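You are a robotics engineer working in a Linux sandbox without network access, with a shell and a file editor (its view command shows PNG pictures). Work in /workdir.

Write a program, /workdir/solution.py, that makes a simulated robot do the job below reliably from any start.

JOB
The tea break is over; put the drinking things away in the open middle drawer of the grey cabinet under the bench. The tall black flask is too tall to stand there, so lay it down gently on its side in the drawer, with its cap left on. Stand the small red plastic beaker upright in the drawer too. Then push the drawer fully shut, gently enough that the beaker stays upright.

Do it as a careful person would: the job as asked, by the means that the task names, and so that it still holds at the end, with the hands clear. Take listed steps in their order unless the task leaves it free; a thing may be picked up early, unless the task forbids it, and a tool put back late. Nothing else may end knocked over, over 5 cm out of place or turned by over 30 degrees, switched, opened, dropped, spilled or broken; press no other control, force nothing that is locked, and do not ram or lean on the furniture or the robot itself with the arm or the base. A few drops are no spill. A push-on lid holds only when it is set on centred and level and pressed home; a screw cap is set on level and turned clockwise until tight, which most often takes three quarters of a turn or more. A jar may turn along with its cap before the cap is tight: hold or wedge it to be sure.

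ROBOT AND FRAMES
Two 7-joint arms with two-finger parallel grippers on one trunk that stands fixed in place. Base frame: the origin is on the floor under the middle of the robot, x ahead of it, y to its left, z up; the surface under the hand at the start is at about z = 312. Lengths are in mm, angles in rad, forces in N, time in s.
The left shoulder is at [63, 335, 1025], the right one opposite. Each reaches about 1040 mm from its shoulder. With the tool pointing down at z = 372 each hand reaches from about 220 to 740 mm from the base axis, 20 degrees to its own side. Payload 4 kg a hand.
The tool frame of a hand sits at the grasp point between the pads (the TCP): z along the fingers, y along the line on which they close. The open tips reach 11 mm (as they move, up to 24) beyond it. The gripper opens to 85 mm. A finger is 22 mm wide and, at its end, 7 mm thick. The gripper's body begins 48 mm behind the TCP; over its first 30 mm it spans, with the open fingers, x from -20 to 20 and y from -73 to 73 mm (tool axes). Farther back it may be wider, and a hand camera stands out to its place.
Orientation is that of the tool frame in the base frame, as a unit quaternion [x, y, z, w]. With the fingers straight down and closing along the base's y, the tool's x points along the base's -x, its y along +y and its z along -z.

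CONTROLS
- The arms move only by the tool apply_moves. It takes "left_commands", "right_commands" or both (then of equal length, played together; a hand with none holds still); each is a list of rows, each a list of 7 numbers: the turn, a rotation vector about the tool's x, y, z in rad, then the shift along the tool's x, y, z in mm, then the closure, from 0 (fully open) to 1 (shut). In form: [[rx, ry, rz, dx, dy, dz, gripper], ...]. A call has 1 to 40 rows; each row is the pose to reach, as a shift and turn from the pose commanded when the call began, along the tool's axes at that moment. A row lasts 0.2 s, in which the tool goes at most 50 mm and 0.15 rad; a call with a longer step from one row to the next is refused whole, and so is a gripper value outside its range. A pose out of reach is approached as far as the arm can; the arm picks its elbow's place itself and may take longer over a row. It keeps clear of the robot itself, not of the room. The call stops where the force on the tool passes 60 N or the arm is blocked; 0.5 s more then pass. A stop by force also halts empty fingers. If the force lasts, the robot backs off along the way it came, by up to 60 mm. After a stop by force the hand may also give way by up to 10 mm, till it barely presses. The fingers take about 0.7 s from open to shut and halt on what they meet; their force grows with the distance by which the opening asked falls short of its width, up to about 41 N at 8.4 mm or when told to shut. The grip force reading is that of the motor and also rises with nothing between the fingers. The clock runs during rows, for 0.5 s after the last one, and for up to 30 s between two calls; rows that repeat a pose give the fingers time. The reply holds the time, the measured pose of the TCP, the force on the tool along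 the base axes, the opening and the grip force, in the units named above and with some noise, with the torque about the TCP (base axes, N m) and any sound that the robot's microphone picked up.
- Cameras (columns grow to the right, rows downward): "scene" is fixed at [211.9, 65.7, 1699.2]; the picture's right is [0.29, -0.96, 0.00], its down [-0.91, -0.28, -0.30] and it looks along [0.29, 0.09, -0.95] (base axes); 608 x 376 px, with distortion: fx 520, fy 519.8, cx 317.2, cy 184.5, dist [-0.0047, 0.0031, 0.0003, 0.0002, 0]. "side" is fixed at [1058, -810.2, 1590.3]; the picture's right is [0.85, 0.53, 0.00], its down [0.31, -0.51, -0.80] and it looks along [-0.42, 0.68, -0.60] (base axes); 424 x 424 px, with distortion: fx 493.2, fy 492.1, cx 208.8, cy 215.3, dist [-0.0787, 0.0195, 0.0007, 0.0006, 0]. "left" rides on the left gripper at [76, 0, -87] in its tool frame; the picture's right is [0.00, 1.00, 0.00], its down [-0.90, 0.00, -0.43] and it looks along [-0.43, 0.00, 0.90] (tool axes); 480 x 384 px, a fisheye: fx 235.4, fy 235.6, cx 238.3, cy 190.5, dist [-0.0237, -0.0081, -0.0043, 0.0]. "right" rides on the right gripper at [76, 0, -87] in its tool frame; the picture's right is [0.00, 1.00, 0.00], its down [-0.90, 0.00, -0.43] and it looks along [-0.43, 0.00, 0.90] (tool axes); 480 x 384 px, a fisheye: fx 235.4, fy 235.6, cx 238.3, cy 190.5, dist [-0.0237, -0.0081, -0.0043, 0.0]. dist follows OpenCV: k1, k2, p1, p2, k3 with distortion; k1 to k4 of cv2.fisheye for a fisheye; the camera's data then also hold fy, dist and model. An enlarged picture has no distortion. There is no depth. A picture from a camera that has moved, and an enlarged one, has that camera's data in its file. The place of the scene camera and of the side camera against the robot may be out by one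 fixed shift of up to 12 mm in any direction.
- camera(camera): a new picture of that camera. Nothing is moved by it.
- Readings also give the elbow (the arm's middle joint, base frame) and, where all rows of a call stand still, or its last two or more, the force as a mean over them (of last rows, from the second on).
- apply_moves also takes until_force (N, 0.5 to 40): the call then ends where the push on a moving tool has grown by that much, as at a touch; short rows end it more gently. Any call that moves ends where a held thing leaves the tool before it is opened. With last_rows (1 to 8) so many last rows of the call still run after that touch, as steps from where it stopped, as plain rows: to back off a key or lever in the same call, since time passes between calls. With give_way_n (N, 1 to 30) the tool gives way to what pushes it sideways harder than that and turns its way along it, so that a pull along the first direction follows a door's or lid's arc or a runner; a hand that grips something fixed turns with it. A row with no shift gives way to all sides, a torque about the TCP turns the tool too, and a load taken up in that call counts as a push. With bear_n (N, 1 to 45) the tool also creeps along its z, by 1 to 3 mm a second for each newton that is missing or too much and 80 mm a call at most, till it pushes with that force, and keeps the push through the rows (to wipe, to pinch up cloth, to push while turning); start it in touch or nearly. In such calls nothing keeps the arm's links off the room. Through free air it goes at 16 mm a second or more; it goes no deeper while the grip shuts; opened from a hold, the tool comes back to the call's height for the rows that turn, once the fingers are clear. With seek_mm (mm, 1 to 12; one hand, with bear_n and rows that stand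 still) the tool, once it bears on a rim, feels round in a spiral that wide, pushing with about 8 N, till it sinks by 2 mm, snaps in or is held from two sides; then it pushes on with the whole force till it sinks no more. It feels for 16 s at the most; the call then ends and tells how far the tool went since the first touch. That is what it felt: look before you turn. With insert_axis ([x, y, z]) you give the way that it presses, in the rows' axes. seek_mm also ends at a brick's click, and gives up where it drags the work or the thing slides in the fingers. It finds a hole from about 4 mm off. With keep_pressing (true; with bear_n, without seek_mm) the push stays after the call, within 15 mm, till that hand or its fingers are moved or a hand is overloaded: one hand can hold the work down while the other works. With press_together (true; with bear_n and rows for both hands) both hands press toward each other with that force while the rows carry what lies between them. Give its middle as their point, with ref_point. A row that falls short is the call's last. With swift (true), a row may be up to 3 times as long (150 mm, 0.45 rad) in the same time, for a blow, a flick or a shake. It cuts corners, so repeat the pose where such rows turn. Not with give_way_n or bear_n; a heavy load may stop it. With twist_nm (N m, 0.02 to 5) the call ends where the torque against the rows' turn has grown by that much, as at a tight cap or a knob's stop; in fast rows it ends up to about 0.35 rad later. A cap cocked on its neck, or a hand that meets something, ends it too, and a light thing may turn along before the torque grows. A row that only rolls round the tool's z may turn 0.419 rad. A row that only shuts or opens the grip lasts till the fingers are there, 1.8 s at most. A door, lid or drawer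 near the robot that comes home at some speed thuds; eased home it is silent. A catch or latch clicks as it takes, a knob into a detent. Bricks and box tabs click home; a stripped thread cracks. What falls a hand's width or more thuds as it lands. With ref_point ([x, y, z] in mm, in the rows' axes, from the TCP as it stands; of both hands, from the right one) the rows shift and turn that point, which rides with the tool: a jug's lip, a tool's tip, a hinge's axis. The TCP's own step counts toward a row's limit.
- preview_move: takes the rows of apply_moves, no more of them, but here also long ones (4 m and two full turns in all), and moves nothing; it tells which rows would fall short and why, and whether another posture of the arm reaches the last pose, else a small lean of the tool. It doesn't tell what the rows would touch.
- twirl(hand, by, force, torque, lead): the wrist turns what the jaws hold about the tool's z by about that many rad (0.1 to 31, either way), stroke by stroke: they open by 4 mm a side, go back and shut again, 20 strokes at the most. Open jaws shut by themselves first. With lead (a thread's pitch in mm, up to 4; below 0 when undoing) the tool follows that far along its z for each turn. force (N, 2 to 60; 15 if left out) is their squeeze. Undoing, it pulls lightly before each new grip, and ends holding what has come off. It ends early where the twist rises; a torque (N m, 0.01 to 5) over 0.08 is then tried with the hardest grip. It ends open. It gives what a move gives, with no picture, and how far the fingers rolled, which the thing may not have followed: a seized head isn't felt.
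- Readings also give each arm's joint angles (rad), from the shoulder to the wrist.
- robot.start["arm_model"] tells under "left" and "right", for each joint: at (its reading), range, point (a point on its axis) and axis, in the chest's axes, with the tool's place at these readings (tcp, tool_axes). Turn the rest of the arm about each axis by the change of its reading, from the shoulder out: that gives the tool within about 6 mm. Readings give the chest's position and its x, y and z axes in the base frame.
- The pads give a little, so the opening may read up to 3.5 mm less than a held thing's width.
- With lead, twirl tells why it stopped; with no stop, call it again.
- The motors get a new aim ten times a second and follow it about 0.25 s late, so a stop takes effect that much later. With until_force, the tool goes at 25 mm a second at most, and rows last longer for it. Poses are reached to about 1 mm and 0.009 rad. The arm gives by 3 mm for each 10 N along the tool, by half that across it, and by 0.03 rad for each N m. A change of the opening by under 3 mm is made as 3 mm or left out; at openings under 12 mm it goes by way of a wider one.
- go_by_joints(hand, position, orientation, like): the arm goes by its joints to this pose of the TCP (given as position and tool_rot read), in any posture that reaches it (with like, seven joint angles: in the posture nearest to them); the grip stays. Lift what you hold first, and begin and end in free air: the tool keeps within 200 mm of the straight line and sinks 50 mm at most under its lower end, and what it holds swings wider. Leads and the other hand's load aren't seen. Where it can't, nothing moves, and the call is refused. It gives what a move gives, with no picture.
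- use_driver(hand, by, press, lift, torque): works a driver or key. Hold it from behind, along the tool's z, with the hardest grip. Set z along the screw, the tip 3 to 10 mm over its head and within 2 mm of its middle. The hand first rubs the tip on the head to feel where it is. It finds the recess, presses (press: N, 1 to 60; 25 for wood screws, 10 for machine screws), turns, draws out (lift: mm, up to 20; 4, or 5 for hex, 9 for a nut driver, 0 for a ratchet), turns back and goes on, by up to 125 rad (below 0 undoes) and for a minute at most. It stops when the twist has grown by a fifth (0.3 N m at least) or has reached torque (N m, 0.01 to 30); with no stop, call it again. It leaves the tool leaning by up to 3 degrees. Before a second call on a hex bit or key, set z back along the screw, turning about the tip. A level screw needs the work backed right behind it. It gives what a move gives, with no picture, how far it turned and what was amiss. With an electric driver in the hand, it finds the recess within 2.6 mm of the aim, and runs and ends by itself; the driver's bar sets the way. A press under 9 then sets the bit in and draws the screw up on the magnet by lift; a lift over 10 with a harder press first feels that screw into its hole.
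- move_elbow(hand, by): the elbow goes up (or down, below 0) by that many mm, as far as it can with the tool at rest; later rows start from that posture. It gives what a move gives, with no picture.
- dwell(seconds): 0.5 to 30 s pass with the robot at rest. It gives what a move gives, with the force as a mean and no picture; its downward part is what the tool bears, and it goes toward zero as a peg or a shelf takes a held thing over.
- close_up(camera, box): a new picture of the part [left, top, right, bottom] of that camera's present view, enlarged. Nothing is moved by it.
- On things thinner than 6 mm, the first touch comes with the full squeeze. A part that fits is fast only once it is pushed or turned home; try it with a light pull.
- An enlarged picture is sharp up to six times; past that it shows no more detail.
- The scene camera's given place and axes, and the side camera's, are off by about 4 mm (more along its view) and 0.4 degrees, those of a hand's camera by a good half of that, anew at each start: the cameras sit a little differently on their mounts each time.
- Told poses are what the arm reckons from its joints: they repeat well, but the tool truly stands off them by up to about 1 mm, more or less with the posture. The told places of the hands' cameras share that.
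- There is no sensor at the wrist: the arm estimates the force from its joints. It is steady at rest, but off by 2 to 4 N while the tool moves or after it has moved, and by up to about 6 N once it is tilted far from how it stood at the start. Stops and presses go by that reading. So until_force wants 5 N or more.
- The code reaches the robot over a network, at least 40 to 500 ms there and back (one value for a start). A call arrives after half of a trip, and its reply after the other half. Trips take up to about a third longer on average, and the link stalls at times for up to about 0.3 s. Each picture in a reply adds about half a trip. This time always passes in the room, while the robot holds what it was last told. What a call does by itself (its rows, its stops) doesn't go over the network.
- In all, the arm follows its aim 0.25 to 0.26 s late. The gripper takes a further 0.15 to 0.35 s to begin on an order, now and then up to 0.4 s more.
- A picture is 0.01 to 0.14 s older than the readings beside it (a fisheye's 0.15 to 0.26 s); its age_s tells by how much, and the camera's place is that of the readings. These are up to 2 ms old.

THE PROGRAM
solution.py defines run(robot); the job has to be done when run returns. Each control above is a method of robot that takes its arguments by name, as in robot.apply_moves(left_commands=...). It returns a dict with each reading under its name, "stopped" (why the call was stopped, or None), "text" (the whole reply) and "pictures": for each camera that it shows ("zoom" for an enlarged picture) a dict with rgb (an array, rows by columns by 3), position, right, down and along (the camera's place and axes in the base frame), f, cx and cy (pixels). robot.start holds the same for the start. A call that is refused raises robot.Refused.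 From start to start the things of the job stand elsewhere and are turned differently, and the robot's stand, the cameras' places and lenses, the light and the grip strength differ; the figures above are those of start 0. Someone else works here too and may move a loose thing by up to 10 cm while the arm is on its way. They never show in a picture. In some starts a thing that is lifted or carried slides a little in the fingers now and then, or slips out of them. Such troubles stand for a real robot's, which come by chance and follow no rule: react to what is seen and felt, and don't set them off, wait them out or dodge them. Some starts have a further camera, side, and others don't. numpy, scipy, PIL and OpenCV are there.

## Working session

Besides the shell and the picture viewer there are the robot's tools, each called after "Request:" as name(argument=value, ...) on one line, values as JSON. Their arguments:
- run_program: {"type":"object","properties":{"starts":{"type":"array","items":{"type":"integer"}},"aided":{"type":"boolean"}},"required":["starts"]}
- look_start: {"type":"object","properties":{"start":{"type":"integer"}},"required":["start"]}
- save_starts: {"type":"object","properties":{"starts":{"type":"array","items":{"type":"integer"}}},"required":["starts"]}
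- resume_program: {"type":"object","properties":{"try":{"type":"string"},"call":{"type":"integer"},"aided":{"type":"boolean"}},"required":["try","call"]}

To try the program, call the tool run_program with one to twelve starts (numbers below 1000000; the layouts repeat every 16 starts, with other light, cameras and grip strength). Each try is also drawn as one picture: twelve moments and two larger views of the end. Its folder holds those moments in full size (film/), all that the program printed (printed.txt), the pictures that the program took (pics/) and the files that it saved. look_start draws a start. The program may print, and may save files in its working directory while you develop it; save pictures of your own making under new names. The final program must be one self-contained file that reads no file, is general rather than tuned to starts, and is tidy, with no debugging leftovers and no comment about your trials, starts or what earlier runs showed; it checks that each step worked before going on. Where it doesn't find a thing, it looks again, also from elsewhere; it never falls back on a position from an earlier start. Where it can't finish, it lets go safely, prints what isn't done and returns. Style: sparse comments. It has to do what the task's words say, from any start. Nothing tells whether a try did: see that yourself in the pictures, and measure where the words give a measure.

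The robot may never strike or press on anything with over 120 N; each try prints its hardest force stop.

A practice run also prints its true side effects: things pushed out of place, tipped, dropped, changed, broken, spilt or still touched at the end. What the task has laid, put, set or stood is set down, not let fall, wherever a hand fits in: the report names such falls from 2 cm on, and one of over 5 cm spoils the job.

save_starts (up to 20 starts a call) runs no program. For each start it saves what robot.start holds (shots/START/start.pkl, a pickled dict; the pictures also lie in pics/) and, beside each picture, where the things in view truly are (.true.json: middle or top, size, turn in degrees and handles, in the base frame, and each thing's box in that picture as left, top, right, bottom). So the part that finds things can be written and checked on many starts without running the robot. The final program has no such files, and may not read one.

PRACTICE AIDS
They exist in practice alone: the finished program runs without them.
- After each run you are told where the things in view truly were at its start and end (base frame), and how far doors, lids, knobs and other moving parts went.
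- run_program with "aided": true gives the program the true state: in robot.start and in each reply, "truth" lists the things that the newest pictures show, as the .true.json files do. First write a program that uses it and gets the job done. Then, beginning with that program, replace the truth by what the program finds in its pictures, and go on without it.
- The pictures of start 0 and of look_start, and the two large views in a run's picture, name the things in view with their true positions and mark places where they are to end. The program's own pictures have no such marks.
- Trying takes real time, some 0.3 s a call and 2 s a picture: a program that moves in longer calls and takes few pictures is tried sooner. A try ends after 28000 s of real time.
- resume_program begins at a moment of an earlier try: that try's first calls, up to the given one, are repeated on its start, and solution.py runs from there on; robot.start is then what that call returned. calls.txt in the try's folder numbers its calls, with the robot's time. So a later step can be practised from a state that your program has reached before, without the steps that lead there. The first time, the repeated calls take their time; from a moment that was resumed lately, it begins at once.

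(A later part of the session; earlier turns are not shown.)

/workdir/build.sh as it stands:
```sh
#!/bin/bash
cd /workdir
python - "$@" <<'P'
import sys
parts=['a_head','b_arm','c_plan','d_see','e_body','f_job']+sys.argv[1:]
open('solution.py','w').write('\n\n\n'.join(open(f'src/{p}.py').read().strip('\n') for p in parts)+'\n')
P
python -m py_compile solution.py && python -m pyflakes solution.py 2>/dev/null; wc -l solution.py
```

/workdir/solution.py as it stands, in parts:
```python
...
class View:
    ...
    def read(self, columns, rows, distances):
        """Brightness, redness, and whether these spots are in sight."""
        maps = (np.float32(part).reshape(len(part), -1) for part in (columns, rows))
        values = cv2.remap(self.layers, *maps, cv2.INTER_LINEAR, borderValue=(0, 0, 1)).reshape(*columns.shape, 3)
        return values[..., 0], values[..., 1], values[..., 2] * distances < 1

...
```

```bash
cd /workdir; ./build.sh; awk 'length>120{print FILENAME": "FNR": "length}' src/[a-f]_*.py; python - <<'P'
import ast,re,collections
s=open('/workdir/solution.py').read(); t=ast.parse(s)
names=set()
for n in ast.walk(t):
    if isinstance(n,(ast.FunctionDef,ast.ClassDef)): names.add(n.name)
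    if isinstance(n,ast.Name) and isinstance(n.ctx,ast.Store): names.add(n.id)
    if isinstance(n,ast.Attribute) and isinstance(n.ctx,ast.Store): names.add(n.attr)
    if isinstance(n,ast.arg): names.add(n.arg)
    if isinstance(n,ast.alias): names.add(n.asname or n.name)
print([n for n in names if len(re.findall(r'\b'+n+r'\b',s))<2])
P
grep -n "#" solution.py | cut -c1-150
```

```text
1414 solution.py
src/c_plan.py: 166: 126
src/d_see.py: 248: 123
src/f_job.py: 198: 128
src/f_job.py: 220: 126
src/f_job.py: 238: 122
src/f_job.py: 319: 121
['run']
22:WORK_AREA = (BENCH_EDGE, 380, -80, 720)  # the bench's free part
24:# Boxes are x0, x1, y0, y1, z0, z1: the furniture in the room frame, the trunk in the base frame.
30:    (-44, 0, -85, 85, 512, 526),  # top drawer's handle
31:    (-22, 284, -513, -107, BENCH_Z, 952),  # crate
32:    (285, 1000, -700, 350, BENCH_Z, 835),  # cases
52:FLASK_GRIP = 132.0  # height of the grip above the flask's foot
54:SHUT_TIP = 24.0  # how far the shut fingers reach beyond the TCP
57:MOUNT = np.array([76.0, 0.0, -87.0])  # a hand camera's nominal place in the tool frame
149:# ---------------------------------------------------------------- arms
225:# ---------------------------------------------------------------- planning
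272:        free[:, :11] -= 10  # the arm's links are placed less surely than the hand
341:        strain += 8 * np.maximum(0, rot[:, 2, 2])  # joint moves are refused where the wrist hangs below the fingers
376:# held is the thing's place in the tool frame; the fingers should come to rest between the widths.
389:    # The beaker is pinched by its wall; the middle of the pinch lies depth under the rim and reach from the fingertips.
395:    # One that has fallen over can also be taken across its narrow end, to be turned on the bench.
430:        angles, rolls = (0, np.pi), (0, -0.2, 0.2)  # along the runners, so that it does not roll when the drawer moves
443:        costs += 4 * (1 + axes[:, 0])  # with its mouth toward the robot it can be pinched next
472:# ---------------------------------------------------------------- seeing
561:# Straight pieces of one half of the open gripper's outline as its camera sees it, in the tool frame.
585:FLASK_OUTLINE = np.array([(0, 34), (207, 34), (237, 23.2), (266, 23.7)])  # height and radius
679:# The beaker's wall flares by FLARE per mm of height; its radii are given as at the foot. Its lip is pale.
748:            # Seen at a slant, the glossy wall mirrors its surroundings; in the drawer these are white.
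765:# Straight edges: their ends in the room frame, how surely their left side is the brighter one when
766:# seen from their right and from their left, and how far the two shades reach. The first
767:# RIDING of them move with the drawer, and their x counts from its front.
783:PIVOT = 200.0  # a trial room is x, y, yaw and gap, with x and y taken this far behind the drawer's front
814:    # Parallel edges are easily mistaken for each other, so slide the drawer's front, then the cabinet's face.
847:# ---------------------------------------------------------------- moving
849:Load = namedtuple("Load", "hand thing grasp seen")  # seen is the thing's place in the tool frame, with its sag
961:                        self.go_by_joints(hand, q)  # straight moves let the elbow drift
980:            # The force reading drifts, so a touch at an unexpected height has to repeat.
991:# ---------------------------------------------------------------- the job
996:ON_BENCH = [State(False, UPRIGHT), State(False, LYING)]  # where a thing is set down to be gripped anew
1023:    # ------------------------------------------------------------ getting about
1092:    # ------------------------------------------------------------ finding
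1202:    # ------------------------------------------------------------ stowing
1323:                    self.stow(BEAKER)  # it may be in the way
1334:    # ------------------------------------------------------------ shutting
```

```bash
cd /workdir; ls; cat build.sh; wc -l src/*.py; awk 'length>120{print FILENAME": "FNR": "$0}' src/[a-f]_*.py
```

```text
__pycache__
build.sh
dev
pics
runs
shots
solution.py
src
src_ctx2
src_ctx3
src_ctx4
start0
#!/bin/bash
cd /workdir
python - "$@" <<'P'
import sys
parts=['a_head','b_arm','c_plan','d_see','e_body','f_job']+sys.argv[1:]
open('solution.py','w').write('\n\n\n'.join(open(f'src/{p}.py').read().strip('\n') for p in parts)+'\n')
P
python -m py_compile solution.py && python -m pyflakes solution.py 2>/dev/null; wc -l solution.py
  148 src/a_head.py
   76 src/b_arm.py
  247 src/c_plan.py
  373 src/d_see.py
  142 src/e_body.py
  424 src/f_job.py
   34 src/y_across.py
    1 src/y_b.py
   39 src/y_drop.py
   21 src/y_high.py
   70 src/y_topple.py
   17 src/y_zoom.py
   85 src/z_log.py
 1677 total
src/c_plan.py: 166:     for (lean, depth, reach), way, side in product(((0, 24, 22), (15, 22, 21), (30, 18, 19), (45, 12, 16)), (1, -1), (1, -1)):
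src/d_see.py: 248:     """Rays that reach the surroundings of this point, their brightness and redness, and the share of its core in sight."""
src/f_job.py: 198:         return place and max(np.linalg.norm(place.foot - last.foot), np.linalg.norm(middle(thing, place) - middle(thing, last)))
src/f_job.py: 220:         ps, rots, costs = rest_options(thing, grasp.held, self.room, state, np.vstack([thing_balls(other, p) for p in taken]))
src/f_job.py: 238:             picks = plan_strokes(self.space(hand, thing, parked=True), self.joints(hand), path, hand_balls(grasp.opening),
src/f_job.py: 319:         """Brings the thing to its place in the drawer; if it fell there, it is set down anew where it can be reached."""
```

```bash
cd /workdir; cat src/f_job.py
```

```text
# ---------------------------------------------------------------- the job

OVERHEAD_Z = 1210.0
LEAST_ROOM_FIT = 0.3
ATTEMPTS = 10
ON_BENCH = [State(False, UPRIGHT), State(False, LYING)]  # where a thing is set down to be gripped anew


def other_hand(hand):
    return HANDS[hand == "left"]


def other_thing(thing):
    return THINGS[thing is FLASK]


def stowed(thing):
    return State(True, LYING if thing is FLASK else UPRIGHT)


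def rise_for(state):
    return DESCENT if state.in_drawer else LIFT


class Job(Body):
    """One arm works at a time; the other waits aside with its camera on the bench."""

    def __init__(self, robot):
        super().__init__(robot)
        self.room = self.active = self.booked = None
        self.places, self.parking, self.settled = {}, {}, set()

    # ------------------------------------------------------------ getting about

    def space(self, hand, skip=None, grow=0.0, parked=False):
        other = self.arms[other_hand(hand)]
        q = self.parking[other.hand] if parked else self.joints(other.hand)
        centres, radii, _ = other.balls(q[None], hand_balls(OPEN))
        balls, boxes = [np.vstack([np.column_stack([centres[0], radii]), other.post()]) + (0, 0, 0, 15)], []
        for thing in (thing for thing in THINGS if thing is not skip):
            place = self.places.get(thing)
            if place is None:
                boxes.append((*WORK_AREA, BENCH_Z, BENCH_Z + thing.height))
            else:
                balls.append(thing_balls(thing, place, 0 if state_of(place).in_drawer else grow))
        return Space(self.arms[hand], self.room, np.vstack(balls), boxes)

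    def tool_balls(self, hand):
        balls = [hand_balls(self.width(hand))]
        if self.load:
            balls += [thing_balls(self.load.thing, place) for place in (self.load.grasp.held, self.load.seen)]
        return np.vstack(balls)

    def travel(self, hand, strokes):
        """Goes to the beginning of the first stroke to which a clear way is found."""
        carried = self.load and (self.load.thing, self.load.seen)
        space = self.space(hand, carried and self.load.thing, 20)
        for stroke in strokes[:6]:
            route = plan_route(space, self.joints(hand), stroke.entry, self.tool_balls(hand), self.rng, carried)
            if route is not None:
                for _ in self.follow(hand, route):
                    if self.load and self.has_slid():
                        self.back_off(hand, 40)
                        raise Setback("it slid in the fingers")
                return stroke
        raise Setback("no clear way was found")

    def check_way(self, hand, thing, ps, rot, balls):
        """Looks at the other thing again and makes sure that the tool can still pass these points."""
        self.track(other_thing(thing), "scene", *HANDS)
        q, ok = self.arms[hand].solve(np.tile(self.joints(hand), (len(ps), 1)), ps, rot, 8)
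        if not ok.all() or self.space(hand, thing).clearance(q, balls).min() < -2:
            raise Setback("the way is no longer clear")

    def use(self, hand):
        """Parks the arm that worked last, unless it is this one."""
        if self.active not in (hand, None):
            self.travel(self.active, [Stroke(0, self.active, 0, None, self.parking[self.active])])
        self.active = hand

    def go_to_best(self, strokes, opening):
        """Takes the hand that has the cheapest stroke to the beginning of one of its strokes."""
        strokes = sorted(strokes, key=lambda stroke: stroke.cost)
        hand = strokes[0].hand
        self.use(hand)
        self.grip(hand, opening)
        return self.travel(hand, [stroke for stroke in strokes if stroke.hand == hand])

    def back_off(self, hand, distance=STANDOFF):
        """Draws the hand straight back, or else up, as far as the furniture allows."""
        arm, (p, rot) = self.arms[hand], self.pose(hand)
        space = Space(arm, self.room, self.arm_balls(other_hand(hand)), [])
        steps = np.linspace(0, distance, 14)[:, None]
        for way in (UP,) if self.load else (-rot[:, 2], UP):
            q, ok = arm.solve(np.tile(self.joints(hand), (len(steps), 1)), p + steps * way, rot, 8)
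            free = space.clearance(q, hand_balls(self.width(hand)))
            count = np.cumprod(ok & (free > min(10, free[0] - 3))).sum()
            if count > len(steps) / 2:
                self.shift(hand, steps[count - 1] * way)
                return

    # ------------------------------------------------------------ finding

    def plan_view(self, hand, eyes, target):
        """Postures that put the hand's camera at one of these eyes, with the target in sight."""
        aside = self.rng.uniform(-1, 1, eyes.shape) * (0.45, 0.2, 0) + (0, 0.1, 0)
        rots = frame(target - eyes, heading(self.rng.uniform(-np.pi, np.pi, len(eyes)))) @ turn(aside)
        return plan_strokes(self.space(hand), self.joints(hand), [(eyes - rots @ MOUNT, rots)], hand_balls(OPEN),
                            self.rng, 1 + rots[:, 2, 2], tries=1200)

    def survey(self):
        """Finds the cabinet and parks both arms."""
        views = self.look()
        for hand in HANDS:
            self.shift(hand, UP * max(0, OVERHEAD_Z - self.pose(hand)[0][2]), 25)
        for _ in range(4):
            room, fit = search_room(views, self.rng)
            self.room = room if fit > LEAST_ROOM_FIT else None
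            target = room.to_base((100, 230, BENCH_Z)) if self.room else np.array([550, 0, DRAWER_Z])
            for hand, arm in self.arms.items():
                eyes = self.rng.uniform((250, 580, 1280), (340, 660, 1380), (600, 3)) * (1, arm.side, 1)
                self.parking[hand] = self.travel(hand, self.plan_view(hand, eyes, target)).entry
            views += self.look()
            if self.room:
                self.room, fit = fit_room(views, room, 6.0, self.rng)
                if fit > LEAST_ROOM_FIT:
                    return
        raise Setback("the open drawer was not found")

    def viewpoints(self):
        """Yields where the arms stand, then after bringing a camera to one new place after another."""
        yield
        if self.active:
            with suppress(Setback):
                self.use(None)
            yield
        for spot in ((-200, 0, DRAWER_Z), (100, 150, BENCH_Z), (100, 450, BENCH_Z)) * 2:
            target = self.room.to_base(spot)
            angle, dip, distance = self.rng.uniform((0, 0.9, 420), (2 * np.pi, 1.5, 600), (600, 3)).T
            eyes = target - heading(angle, dip) * distance[:, None]
            strokes = [stroke for hand in HANDS for stroke in self.plan_view(hand, eyes, target)]
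            if strokes:
                with suppress(Setback):
                    self.go_to_best(strokes, OPEN)
                yield

    def see_flask(self, cameras, last, ease):
        states = [state_of(last)] if last else map(State._make, product((False, True), (UPRIGHT, LYING)))
        found = [search_flask(self.look(*cameras), self.room, state, self.rng, last) for state in states]
        place, fit = max(found, key=lambda pair: pair[1])
        return place if fit > LEAST_FLASK_FIT * (1 - 0.25 * ease) else None

    def flask_balls(self):
        """Balls over the flask, held or not, as far as its place is known."""
        place = placed(self.load.seen, *self.pose(self.load.hand)) if self.load else self.places.get(FLASK)
        return thing_balls(FLASK, place) if place else np.zeros((0, 4))

    def see_beaker(self, cameras, last, ease):
        views = dict(zip(cameras, self.look(*cameras)))
        levels = [state_of(last).in_drawer] if last else [False, True]
        least = LEAST_BEAKER_FIT * (1 - 0.1 * ease)
        near = last and middle(BEAKER, last)
        for centre in red_spots(views.values(), self.room, levels, near) + [near] * bool(last):
            results = []
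            for camera in sorted(views, key=lambda camera: views[camera].level_error(centre)):
                if len(results) < 2 and patch(views[camera], self.room, centre)[3] > 0.55:
                    view = self.enlarge(camera, centre, self.flask_balls())
                    found = fit_beaker(view, self.room, centre, self.rng, last)
                    if found and max(fit for _, fit in found) > least:
                        results.append(found)
            if results:
                fits = np.array([[max(fit, 0.5) for _, fit in found] for found in results])
                votes = fits.mean(0) + 0.06 * (np.array(STANCES) == (last and state_of(last).stance))
                if np.diff(np.sort(votes))[-1] > 0.05 * (1 - ease):
                    best = votes.argmax()
                    return results[np.argmax(fits[:, best] > least)][best][0]
        return None

    def see(self, thing, cameras, last=None, ease=0.0):
        """The thing's place, near the last one if that is given, or None; ease, up to 1, accepts a poorer fit."""
        place = (self.see_flask if thing is FLASK else self.see_beaker)(cameras, last, ease)
        if place:
            self.places[thing] = place
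        return place

    def find(self, thing):
        """Looks for the thing on the bench and in the drawer, in any stance, and tells its state."""
        self.places.pop(thing, None)
        for looks, _ in enumerate(self.viewpoints()):
            if self.see(thing, self.cameras, ease=min(1, looks / 4)):
                return state_of(self.places[thing])
        raise Setback(f"the {thing.name} was not found")

    def track(self, thing, *cameras):
        """How far the thing is from where it was last seen, or None if it doesn't show."""
        last = self.places[thing]
        place = self.see(thing, cameras, last, 1.0)
        return place and max(np.linalg.norm(place.foot - last.foot), np.linalg.norm(middle(thing, place) - middle(thing, last)))

    def has_slid(self):
        """Sees how the flask sits in the fingers, and tells whether it has slid along them."""
        hand, thing, grasp, seen = self.load
        if thing is not FLASK:
            return False
        seen = find_hold(self.look("scene", *HANDS), *self.pose(hand), grasp.held, seen, self.rng)
        slide = seen.foot @ seen.axis - grasp.held.foot @ grasp.held.axis
        if abs(slide) > 15:
            grasp = grasp._replace(held=Place(grasp.held.foot + slide * grasp.held.axis, grasp.held.axis))
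        self.load = Load(hand, thing, grasp, seen)
        return abs(slide) > 15

    # ------------------------------------------------------------ stowing

    def plan_rest(self, hand, thing, grasp, state, near):
        """Ways down with the held thing that leave it in this state."""
        if state.in_drawer and not grasp.for_drawer or thing is BEAKER and not state.stance and grasp.for_drawer:
            return []
        other = other_thing(thing)
        taken = [self.places[other]] + [self.booked] * (other is BEAKER and self.booked is not None)
        ps, rots, costs = rest_options(thing, grasp.held, self.room, state, np.vstack([thing_balls(other, p) for p in taken]))
        if not len(ps):
            return []
        path = [] if state.in_drawer else [(ps - rots[..., 2] * back, rots) for back in (80, 40)]
        path += [(ps + UP * rise, rots) for rise in np.arange(0, rise_for(state) + 1, 50)]
        strokes = plan_strokes(self.space(hand, thing, parked=True), near, path, hand_balls(grasp.opening),
                               self.rng, costs, tries=1200)
        return [stroke._replace(pose=(ps[stroke.option], rots[stroke.option])) for stroke in strokes]

    def plan_pick(self, thing, state):
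        """Ways to pick the thing up from which it can be left in this state, their grasp, and the best way down."""
        place, best = self.places[thing], None
        for grasp, hand in product(grasps(thing, state_of(place).stance), HANDS):
            if best and grasp.cost + 2 > best[0][0].cost:
                break
            ps, rots = pick_options(thing, grasp.held, place)
            path = [(ps + UP * rise, rots) for rise in np.arange(rise_for(state_of(place)), 0, -50)]
            path += [(ps - rots[..., 2] * back, rots) for back in np.linspace(0, STANDOFF, 4)]
            picks = plan_strokes(self.space(hand, thing, parked=True), self.joints(hand), path, hand_balls(grasp.opening),
                                 self.rng, grasp.cost + 0.5 * (self.active not in (hand, None)), tries=1000)
            rests = picks and self.plan_rest(hand, thing, grasp, state, None)
            if not rests:
                continue
            ends, costs = np.array([rest.entry for rest in rests]), np.array([rest.cost for rest in rests])
            totals = np.array([costs + pick.cost + 0.5 * travel_cost(ends, pick.entry) for pick in picks])
            order = np.argsort(totals.min(1))
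            if not best or totals.min() < best[0][0].cost:
                best = [picks[k]._replace(cost=totals[k].min()) for k in order], grasp, rests[totals[order[0]].argmin()]
        return best

    def book(self):
        """Keeps a place in the drawer free for the beaker."""
        self.booked = None
        plan = not state_of(self.places[BEAKER]).in_drawer and self.plan_pick(BEAKER, stowed(BEAKER))
        if plan:
            _, grasp, rest = plan
            self.booked = placed(grasp.held, *rest.pose)

    def pick(self, thing):
        """Takes the thing so that it can go to the drawer, or else to a place on the bench where it is gripped anew."""
        now = state_of(self.places[thing])
        if thing is FLASK:
            self.book()
        detours = [] if now == stowed(thing) else ON_BENCH[:2 - (now.stance == UPRIGHT)]
        plan = next(filter(None, (self.plan_pick(thing, state) for state in [stowed(thing)] + detours)), None)
        if not plan:
            raise OutOfReach()
        picks, grasp, _ = plan
        _, hand, _, (_, rot), _ = self.go_to_best(picks, grasp.opening)
        for standoff in (60, 0, None):
            moved = self.track(thing, hand)
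            if moved is None or moved > (25 if standoff else 10):
                raise Setback("it is not where it was")
            place = self.places[thing]
            if standoff is not None:
                hint = rot @ frame(grasp.held.axis, UP if abs(grasp.held.axis[2]) < 0.8 else (0, 1, 0))[:, 0]
                target, rot = holding(grasp.held, place.foot, place.axis, hint)
                self.check_way(hand, thing, target - np.outer((60, 30, 0), rot[:, 2]), rot, self.tool_balls(hand))
                if self.glide(hand, [(target - standoff * rot[:, 2], rot)], 5, until_force=10):
                    raise Setback("the fingers met something")
        self.grip(hand, 0)
        if not self.holds(hand, grasp):
            self.grip(hand, grasp.opening)
            raise Setback("the fingers missed it")
        del self.places[thing]
        self.settled.discard(thing)
        self.load = Load(hand, thing, grasp, grasp.held)
        level = self.pose(hand)[0][2]
        if self.shift(hand, UP * rise_for(now), 10) or self.has_slid() and now == ON_BENCH[0]:
            self.set_down(level, rise_for(now) + 5)
            raise Setback("it slid in the fingers")

    def put(self, states):
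        """Sets the load down in the first of these states that can be reached."""
        hand, thing, grasp, seen = self.load
        self.track(other_thing(thing), "scene", *HANDS)
        for state in states:
            sags = state.stance and seen.axis @ grasp.held.axis < 0.99
            strokes = not sags and self.plan_rest(hand, thing, grasp, state, self.joints(hand))
            if strokes:
                break
        else:
            raise Setback("no way to set it down was found")
        p, rot = self.travel(hand, strokes).pose
        balls = np.vstack([hand_balls(grasp.opening), thing_balls(thing, grasp.held)])
        self.check_way(hand, thing, p + np.outer(np.linspace(25, rise_for(state), 6), UP), rot, balls)
        try:
            if self.glide(hand, [(p + 40 * UP, rot)], 5, until_force=15):
                raise Setback("the way down is blocked")
            self.set_down(p[2], 30)
            if state.in_drawer:
                self.settled.add(thing)
        finally:
            if self.load or state.in_drawer:
                self.shift(hand, UP * (p[2] + rise_for(state) - self.pose(hand)[0][2]))
            else:
                self.back_off(hand)

    def stow(self, thing):
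        """Brings the thing to its place in the drawer; if it fell there, it is set down anew where it can be reached."""
        for _ in range(ATTEMPTS):
            if not self.load and self.find(thing) == stowed(thing) and thing in self.settled:
                return
            try:
                if not self.load:
                    self.pick(thing)
                self.put([stowed(thing)] + ON_BENCH)
            except OutOfReach:
                now = state_of(self.places[thing])
                if now == stowed(thing):
                    return
                print(f"The {thing.name} cannot be reached where it is.")
                if thing is FLASK and now.stance == LYING:
                    self.stow(BEAKER)  # it may be in the way
            except Setback as setback:
                print(f"The {thing.name} needs another go: {setback}.")
                if self.active and not self.load:
                    self.back_off(self.active)
        self.check(thing)

    def check(self, thing):
        if self.load or self.find(thing) != stowed(thing):
            raise Setback(f"the {thing.name} is not in the drawer as it should be")

    # ------------------------------------------------------------ shutting

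    def push(self):
        """Eases the drawer home with the shut fingertips, till the cabinet is felt to stop it."""
        room = self.room
        spots, firsts, lasts, costs = push_options(room, self.rng)
        gaps = list(np.linspace(0, room.gap, 9))
        path = [push_pose(room, spots, firsts, lasts, gap) for gap in gaps + [room.gap + 60]]
        balls = hand_balls(0)
        balls = balls[balls[:, 2] < -10]
        strokes = []
        for hand in HANDS:
            strokes += plan_strokes(self.space(hand, parked=True), self.joints(hand), path, balls, self.rng,
                                    costs + 0.7 * (hand != self.active), gaps + [room.gap], 4000)
        if not strokes:
            raise Setback("no way to push it was found")
        _, hand, k, _, _ = self.go_to_best(strokes, 0)

        def at(gap):
            p, rot = push_pose(room, spots[k, None], firsts[k, None], lasts[k, None], gap)
            return p[0], rot[0]

        def gap_left():
            gaps = np.arange(-40, room.gap + 60)
            return gaps[np.argmin([np.linalg.norm(at(gap)[0] - self.pose(hand)[0]) for gap in gaps])]

        self.clicked = False
        self.glide(hand, [at(room.gap - 20)], 3, until_force=20)
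        self.glide(hand, [at(gap) for gap in np.linspace(gap_left(), 40, 9)], 5, until_force=20)
        for force in (12, 20):
            touched = self.glide(hand, [at(gap) for gap in np.linspace(gap_left(), -30, 5)], 1.5, until_force=force)
            left = gap_left()
            home = touched and left < (20 if self.clicked else 8)
            self.glide(hand, [at(left + 10)], 5)
            if home:
                break
        self.glide(hand, [at(min(left + way, room.gap + 60)) for way in (60, 120)], 15)
        if not home:
            room.gap = max(left, 50)
            raise Setback("it did not come home")

    def shut(self):
        for _ in range(3):
            try:
                return self.push()
            except Setback as setback:
                print(f"The drawer needs another go: {setback}.")
        raise Setback("the drawer could not be shut")

    def let_go(self):
        """Sets down what is held, at worst on what lies straight under it, and draws the hand back."""
        for _ in range(3):
            if self.load:
                with suppress(Setback):
                    self.put(ON_BENCH)
        if self.load:
            self.set_down(DRAWER_Z, np.inf)
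        if self.active:
            self.back_off(self.active)


def run(robot):
    job = Job(robot)
    to_do = ["laying the flask in the drawer", "standing the beaker in the drawer", "shutting the drawer"]
    try:
        job.survey()
        for thing in THINGS:
            job.find(thing)
        for thing in THINGS:
            job.stow(thing)
            to_do.pop(0)
        for thing in THINGS:
            job.check(thing)
        job.shut()
        print("The flask and the beaker are in the drawer, and the drawer is shut.")
    except (Setback, robot.Refused) as trouble:
        print(f"Not done: {', '.join(to_do)} ({trouble}).")
        try:
            job.let_go()
        except (Setback, robot.Refused) as trouble:
            print(f"The hand could not be cleared: {trouble}.")
```

```bash
cd /workdir; cp -r src src_ctx5; sed -n 160,175p src/c_plan.py; sed -n 245,252p src/d_see.py; cat dev/ed.py
```

```text
        if stance == LYING:
            ways = [(5 * abs(lean), way, lean) for lean in (0.0, -0.35, 0.35, -0.7, 0.7) for way in (0.0, np.pi)]
        axes = [(cost, heading(way, lean)) for cost, way, lean in ways]
        return [Grasp(cost, Place(-FLASK_GRIP * axis, axis), OPEN, (35, 76), True) for cost, axis in axes]
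    ways = []
    # The beaker is pinched by its wall; the middle of the pinch lies depth under the rim and reach from the fingertips.
    for (lean, depth, reach), way, side in product(((0, 24, 22), (15, 22, 21), (30, 18, 19), (45, 12, 16)), (1, -1), (1, -1)):
        if stance != UPENDED and (lean or way > 0):
            axis = turn((0, way * np.radians(lean), 0)) @ -UP
            foot = (0, side * 39.5, SHUT_TIP - reach) - (BEAKER.height - depth) * axis
            ways.append(Grasp(lean / 12, Place(foot, axis), 34.0, (0.8, 16), True))
    # One that has fallen over can also be taken across its narrow end, to be turned on the bench.
    for lean, way in product({UPRIGHT: (), LYING: (90, 110, 135), UPENDED: (130, 145)}[stance], (1, -1)):
        axis = turn((0, way * np.radians(lean), 0)) @ -UP
        ways.append(Grasp(3 + lean / 90, Place(-18 * axis, axis), OPEN, (66, 84.3), False))
    return ways


def patch(view, room, centre):
    """Rays that reach the surroundings of this point, their brightness and redness, and the share of its core in sight."""
    offsets = grid(*[np.arange(-76, 76, 2.5)] * 2)
    offsets = offsets[np.hypot(*offsets.T) < 76]
    points = centre + offsets @ frame(centre - view.eye, (0.6, 0.48, 0.64))[:, :2].T
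    light, red, shown = (part[0] for part in view.read(*view.project(points[None])))
def sub(path, old, new):
    path='/workdir/src/'+path
    s=open(path).read(); assert s.count(old)==1,(path,old,s.count(old)); open(path,'w').write(s.replace(old,new))
def between(path, a, b, new):
    path='/workdir/src/'+path
    s=open(path).read(); assert s.count(a)==1,(a,s.count(a)); i=s.index(a); j=s.index(b,i+1) if b else len(s); open(path,'w').write(s[:i]+new+s[j:])
```

```bash
cd /workdir; cat src/a_head.py src/e_body.py
```

```text
"""Lay the flask and stand the beaker in the open drawer, then push the drawer shut.

Lengths are in mm. The room frame has its origin on the floor under the middle of the
cabinet's face, x into the cabinet, y to the left and z up. Its place is found in pictures.
"""
from collections import namedtuple
from contextlib import suppress
from itertools import product

import cv2
import numpy as np
from scipy.ndimage import maximum_filter1d
from scipy.spatial.transform import Rotation

UP = np.array([0.0, 0.0, 1.0])
HANDS = ("left", "right")

BENCH_Z, BENCH_EDGE = 780.0, -30.0
DRAWER_Z, WALL_TOP, PANEL_TOP = 312.0, 423.0, 458.0
INNER_HALF, OUTER_HALF, PANEL, PANEL_HALF = 165.5, 177.5, 18.0, 207.0
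INNER_FRONT = 31.0
WORK_AREA = (BENCH_EDGE, 380, -80, 720)  # the bench's free part

# Boxes are x0, x1, y0, y1, z0, z1: the furniture in the room frame, the trunk in the base frame.
FURNITURE = [
    (BENCH_EDGE - 12, 1000, -700, 2500, 690, BENCH_Z),
    (-30, 1000, 230, 2500, 0, 700),
    (-30, 1000, -700, -230, 0, 700),
    (0, 600, -230, 230, 0, 700),
    (-44, 0, -85, 85, 512, 526),  # top drawer's handle
    (-22, 284, -513, -107, BENCH_Z, 952),  # crate
    (285, 1000, -700, 350, BENCH_Z, 835),  # cases
    (265, 1000, 350, 2500, BENCH_Z, 885),
    (400, 1000, -700, 2500, BENCH_Z, 1020),
    (250, 1000, 950, 2500, BENCH_Z, 1400),
]
TRUNK = [
    (-95, 175, -465, 465, 685, 742),
    (-85, 85, -85, 85, 0, 700),
    (-230, 230, -230, 230, 0, 160),
    (-95, -15, -40, 40, 740, 1600),
    (-130, 70, -130, 130, 1440, 1700),
]

Thing = namedtuple("Thing", "name radius height")
FLASK = Thing("flask", 34.3, 266.0)
BEAKER = Thing("beaker", 42.0, 68.0)
THINGS = (FLASK, BEAKER)
Place = namedtuple("Place", "foot axis")
State = namedtuple("State", "in_drawer stance")
UPRIGHT, LYING, UPENDED = 1, 0, -1
FLASK_GRIP = 132.0  # height of the grip above the flask's foot
OPEN = 85.0
SHUT_TIP = 24.0  # how far the shut fingers reach beyond the TCP
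PUSH_Z = 425.0
STANDOFF, LIFT, DESCENT = 130.0, 50.0, 250.0
MOUNT = np.array([76.0, 0.0, -87.0])  # a hand camera's nominal place in the tool frame


class Setback(Exception):
    """A step did not work as planned."""


class OutOfReach(Setback):
    """No way to take a thing was found."""


def unit(v):
    v = np.asarray(v, float)
    return v / (np.linalg.norm(v, axis=-1, keepdims=True) + 1e-12)


def heading(angle, dip=0.0):
    """Unit vector at this angle round z, dipping below the horizontal."""
    angle, dip = np.broadcast_arrays(angle, dip)
    return np.stack([np.cos(angle) * np.cos(dip), np.sin(angle) * np.cos(dip), -np.sin(dip)], -1)


def frame(z, x_hint):
    z = unit(z)
    y = unit(np.cross(z, x_hint))
    return np.stack([np.cross(y, z), y, z], -1)


def turn(rotvec):
    return Rotation.from_rotvec(rotvec).as_matrix()


def rotvec(matrix):
    return Rotation.from_matrix(matrix).as_rotvec()


def middle(thing, place):
    return place.foot + place.axis * thing.height / 2


def placed(held, p, rot):
    """Where a thing is that has this place in the frame of a tool."""
    return Place(p + rot @ held.foot, rot @ held.axis)


def state_of(place):
    return State(place.foot[2] < WALL_TOP, round(place.axis[2] / 1.4))


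def grid(*ranges):
    return np.stack(np.meshgrid(*ranges, indexing="ij"), -1).reshape(-1, len(ranges)).astype(float)


def lay_out(thing, room, state, spots, angles):
    """Places of the thing at rest, its middle over these spots (room x, y); lying, it points at the angles (room)."""
    rise = thing.height / 2 if state.stance else thing.radius
    level = np.full(len(spots), rise + (DRAWER_Z if state.in_drawer else BENCH_Z))
    axes = heading(angles + room.yaw, -state.stance * np.pi / 2)
    return Place(room.to_base(np.column_stack([spots, level])) - axes * thing.height / 2, axes)


class Room:
    """Where the cabinet stands, and how far its drawer is out."""

    def __init__(self, x, y, yaw, gap):
        self.origin = np.array([x, y, 0.0])
        self.yaw, self.gap = yaw, gap
        self.axes = turn(UP * yaw)

    def to_base(self, p):
        return np.asarray(p, float) @ self.axes.T + self.origin

    def to_room(self, p):
        return (np.asarray(p, float) - self.origin) @ self.axes

    def area(self, in_drawer):
        """Where the middle of a thing may be, as x0, x1, y0, y1."""
        return (INNER_FRONT + 30 - self.gap, 0, -135, 140) if in_drawer else WORK_AREA

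    @staticmethod
    def drawer_boxes(gap):
        outer = OUTER_HALF
        return [
            (-gap, PANEL - gap, -PANEL_HALF, PANEL_HALF, 280, PANEL_TOP),
            (-44 - gap, -gap, -85, 85, 361, 375),
            (-gap, INNER_FRONT - gap, -outer, outer, 280, WALL_TOP),
            (-gap, 50, INNER_HALF, outer, 280, WALL_TOP),
            (-gap, 50, -outer, -INNER_HALF, 280, WALL_TOP),
            (-gap, 50, -outer, outer, 280, DRAWER_Z),
        ]


# ---------------------------------------------------------------- moving

Load = namedtuple("Load", "hand thing grasp seen")  # seen is the thing's place in the tool frame, with its sag


class Body:
    """The robot's readings, plain moves and pictures."""

    def __init__(self, robot):
        self.robot, self.state = robot, robot.start
        self.rng = np.random.default_rng(0)
        self.arms = {hand: Arm(robot.start, hand) for hand in HANDS}
        self.closure = dict.fromkeys(HANDS, 0.0)
        self.load, self.clicked = None, False
        self.shots, self.mounts = {hand: [] for hand in HANDS}, dict.fromkeys(HANDS, MOUNT)
        self.cameras = list(robot.start["pictures"])
        self.views = {camera: self.view(camera, picture) for camera, picture in robot.start["pictures"].items()}

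    def joints(self, hand):
        return np.array(self.state[hand + "_joint angles"])

    def pose(self, hand):
        return np.array(self.state[hand + "_position"]), Rotation.from_quat(self.state[hand + "_tool_rot"]).as_matrix()

    def width(self, hand):
        return self.state[hand + "_width"]

    def holds(self, hand, grasp):
        return grasp.widths[0] < self.width(hand) < grasp.widths[1]

    def arm_balls(self, hand):
        arm, q = self.arms[hand], self.joints(hand)[None]
        centres, radii, _ = arm.balls(q, hand_balls(self.width(hand)))
        centres[0, 10:] += self.pose(hand)[0] - arm.forward(q)[0][0]
        return np.vstack([np.column_stack([centres[0], radii]), arm.post()])

    def view(self, camera, picture):
        eye = None
        if camera in HANDS:
            p, rot = self.pose(camera)
            if self.width(camera) > OPEN - 1 and len(self.shots[camera]) < 3:
                self.shots[camera].append((picture, rot))
                self.mounts[camera] = fit_mount(self.shots[camera], self.rng)
            eye = p + rot @ self.mounts[camera]
        return View(picture, np.vstack([self.arm_balls(hand) for hand in HANDS]), eye)

    def look(self, *cameras):
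        """Views since the last move, from these cameras or from all."""
        for camera in cameras or self.cameras:
            if camera not in self.views:
                self.views[camera] = self.view(camera, self.robot.camera(camera=camera)["pictures"][camera])
        return [self.views[camera] for camera in cameras or self.cameras]

    def enlarge(self, camera, centre, balls):
        """An enlarged view of the surroundings of this point; the balls hide things, as the robot does."""
        view, = self.look(camera)
        ring = heading(np.arange(8) * np.pi / 4) @ frame(centre - view.eye, (0.6, 0.48, 0.64)).T
        corners = np.column_stack(view.project(centre + 90 * ring)[:2])
        box = np.clip([corners.min(0), corners.max(0) + 1], 0, view.layers.shape[1::-1]).astype(int)
        picture = view.picture
        with suppress(self.robot.Refused):
            picture = self.robot.close_up(camera=camera, box=box.ravel().tolist())["pictures"]["zoom"]
        return View(picture, np.vstack([view.balls, balls]), view.eye if view.on_hand else None)

    def move(self, control, **arguments):
        """Runs a moving control and tells why it stopped early, if it did."""
        self.state, self.views = control(**arguments), {}
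        self.clicked |= "click" in str(self.state.get("heard"))
        if self.load and not self.holds(self.load.hand, self.load.grasp):
            self.load = None
            raise Setback("it slipped out of the fingers")
        return self.state["stopped"]

    def glide(self, hand, poses, step, **options):
        """Straight moves through these tool poses, by at most step a row."""
        rows, last = [], self.pose(hand)
        for p, rot in poses:
            spin = rotvec(last[1].T @ rot)
            count = int(max(np.linalg.norm(p - last[0]) / step, np.linalg.norm(spin) / 0.06)) + 1
            rows += [(last[0] + s * (p - last[0]), last[1] @ turn(s * spin)) for s in np.arange(1, count + 1) / count]
            last = p, rot
        for part in np.array_split(np.arange(len(rows)), (len(rows) + 39) // 40):
            p0, rot0 = self.pose(hand)
            commands = [[*rotvec(rot0.T @ rot).tolist(), *(rot0.T @ (p - p0)).tolist(), self.closure[hand]]
                        for p, rot in (rows[k] for k in part)]
            stopped = self.move(self.robot.apply_moves, **{hand + "_commands": commands}, **options)
            if stopped:
                return stopped
        return None

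    def shift(self, hand, by, step=15.0, **options):
        p, rot = self.pose(hand)
        return self.glide(hand, [(p + by, rot)], step, **options)

    def go_by_joints(self, hand, q):
        """Tells whether the robot took the move."""
        p, rot = self.arms[hand].forward(q[None])[:2]
        try:
            self.move(self.robot.go_by_joints, hand=hand, position=p[0].tolist(), like=q.tolist(),
                      orientation=Rotation.from_matrix(rot[0]).as_quat().tolist())
        except self.robot.Refused:
            return False
        return True

    def follow(self, hand, route):
        """Goes along a path in joint space, leg by leg; with a load, at a slow and even pace."""
        longest = np.array((0.6, 0.6, 0.7, 0.7, 0.9, 0.9, 1.6)) * (0.55 if self.load else 1)
        for a, b in zip(route, route[1:]):
            corners = np.linspace(a, b, int(np.max(np.abs(b - a) / longest)) + 2)
            for start, q in zip(corners, corners[1:]):
                ps, rots = self.arms[hand].forward(np.linspace(start, q, 4)[1:])[:2]
                if self.load or not self.go_by_joints(hand, q):
                    stopped = self.glide(hand, zip(ps, rots), 14)
                    if not stopped and np.abs(self.joints(hand) - q).max() > 0.12:
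                        self.go_by_joints(hand, q)  # straight moves let the elbow drift
                if self.state["stopped"] or np.linalg.norm(self.pose(hand)[0] - ps[-1]) > 25:
                    raise Setback("the arm was held up on its way")
                yield

    def grip(self, hand, width):
        closure = 1 - width / OPEN
        if closure != self.closure[hand]:
            self.closure[hand] = closure
            self.move(self.robot.apply_moves, **{hand + "_commands": [[0, 0, 0, 0, 0, 0, closure]] * 3})

    def set_down(self, level, early):
        """Lowers the load till it rests and opens the fingers; the TCP should end at level, or by early above it."""
        hand, _, grasp, _ = self.load
        last = level
        for _ in range(5):
            if not self.shift(hand, UP * (level - 25 - self.pose(hand)[0][2]), 1.5, until_force=7):
                raise Setback("nothing was felt under it")
            z = self.pose(hand)[0][2]
            # The force reading drifts, so a touch at an unexpected height has to repeat.
            if abs(z - last) < 4:
                if z > level + early:
                    raise Setback("something is under it")
                self.load = None
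                return self.grip(hand, grasp.opening)
            last = z
            self.shift(hand, UP * 5)
        raise Setback("it did not come to rest")
```

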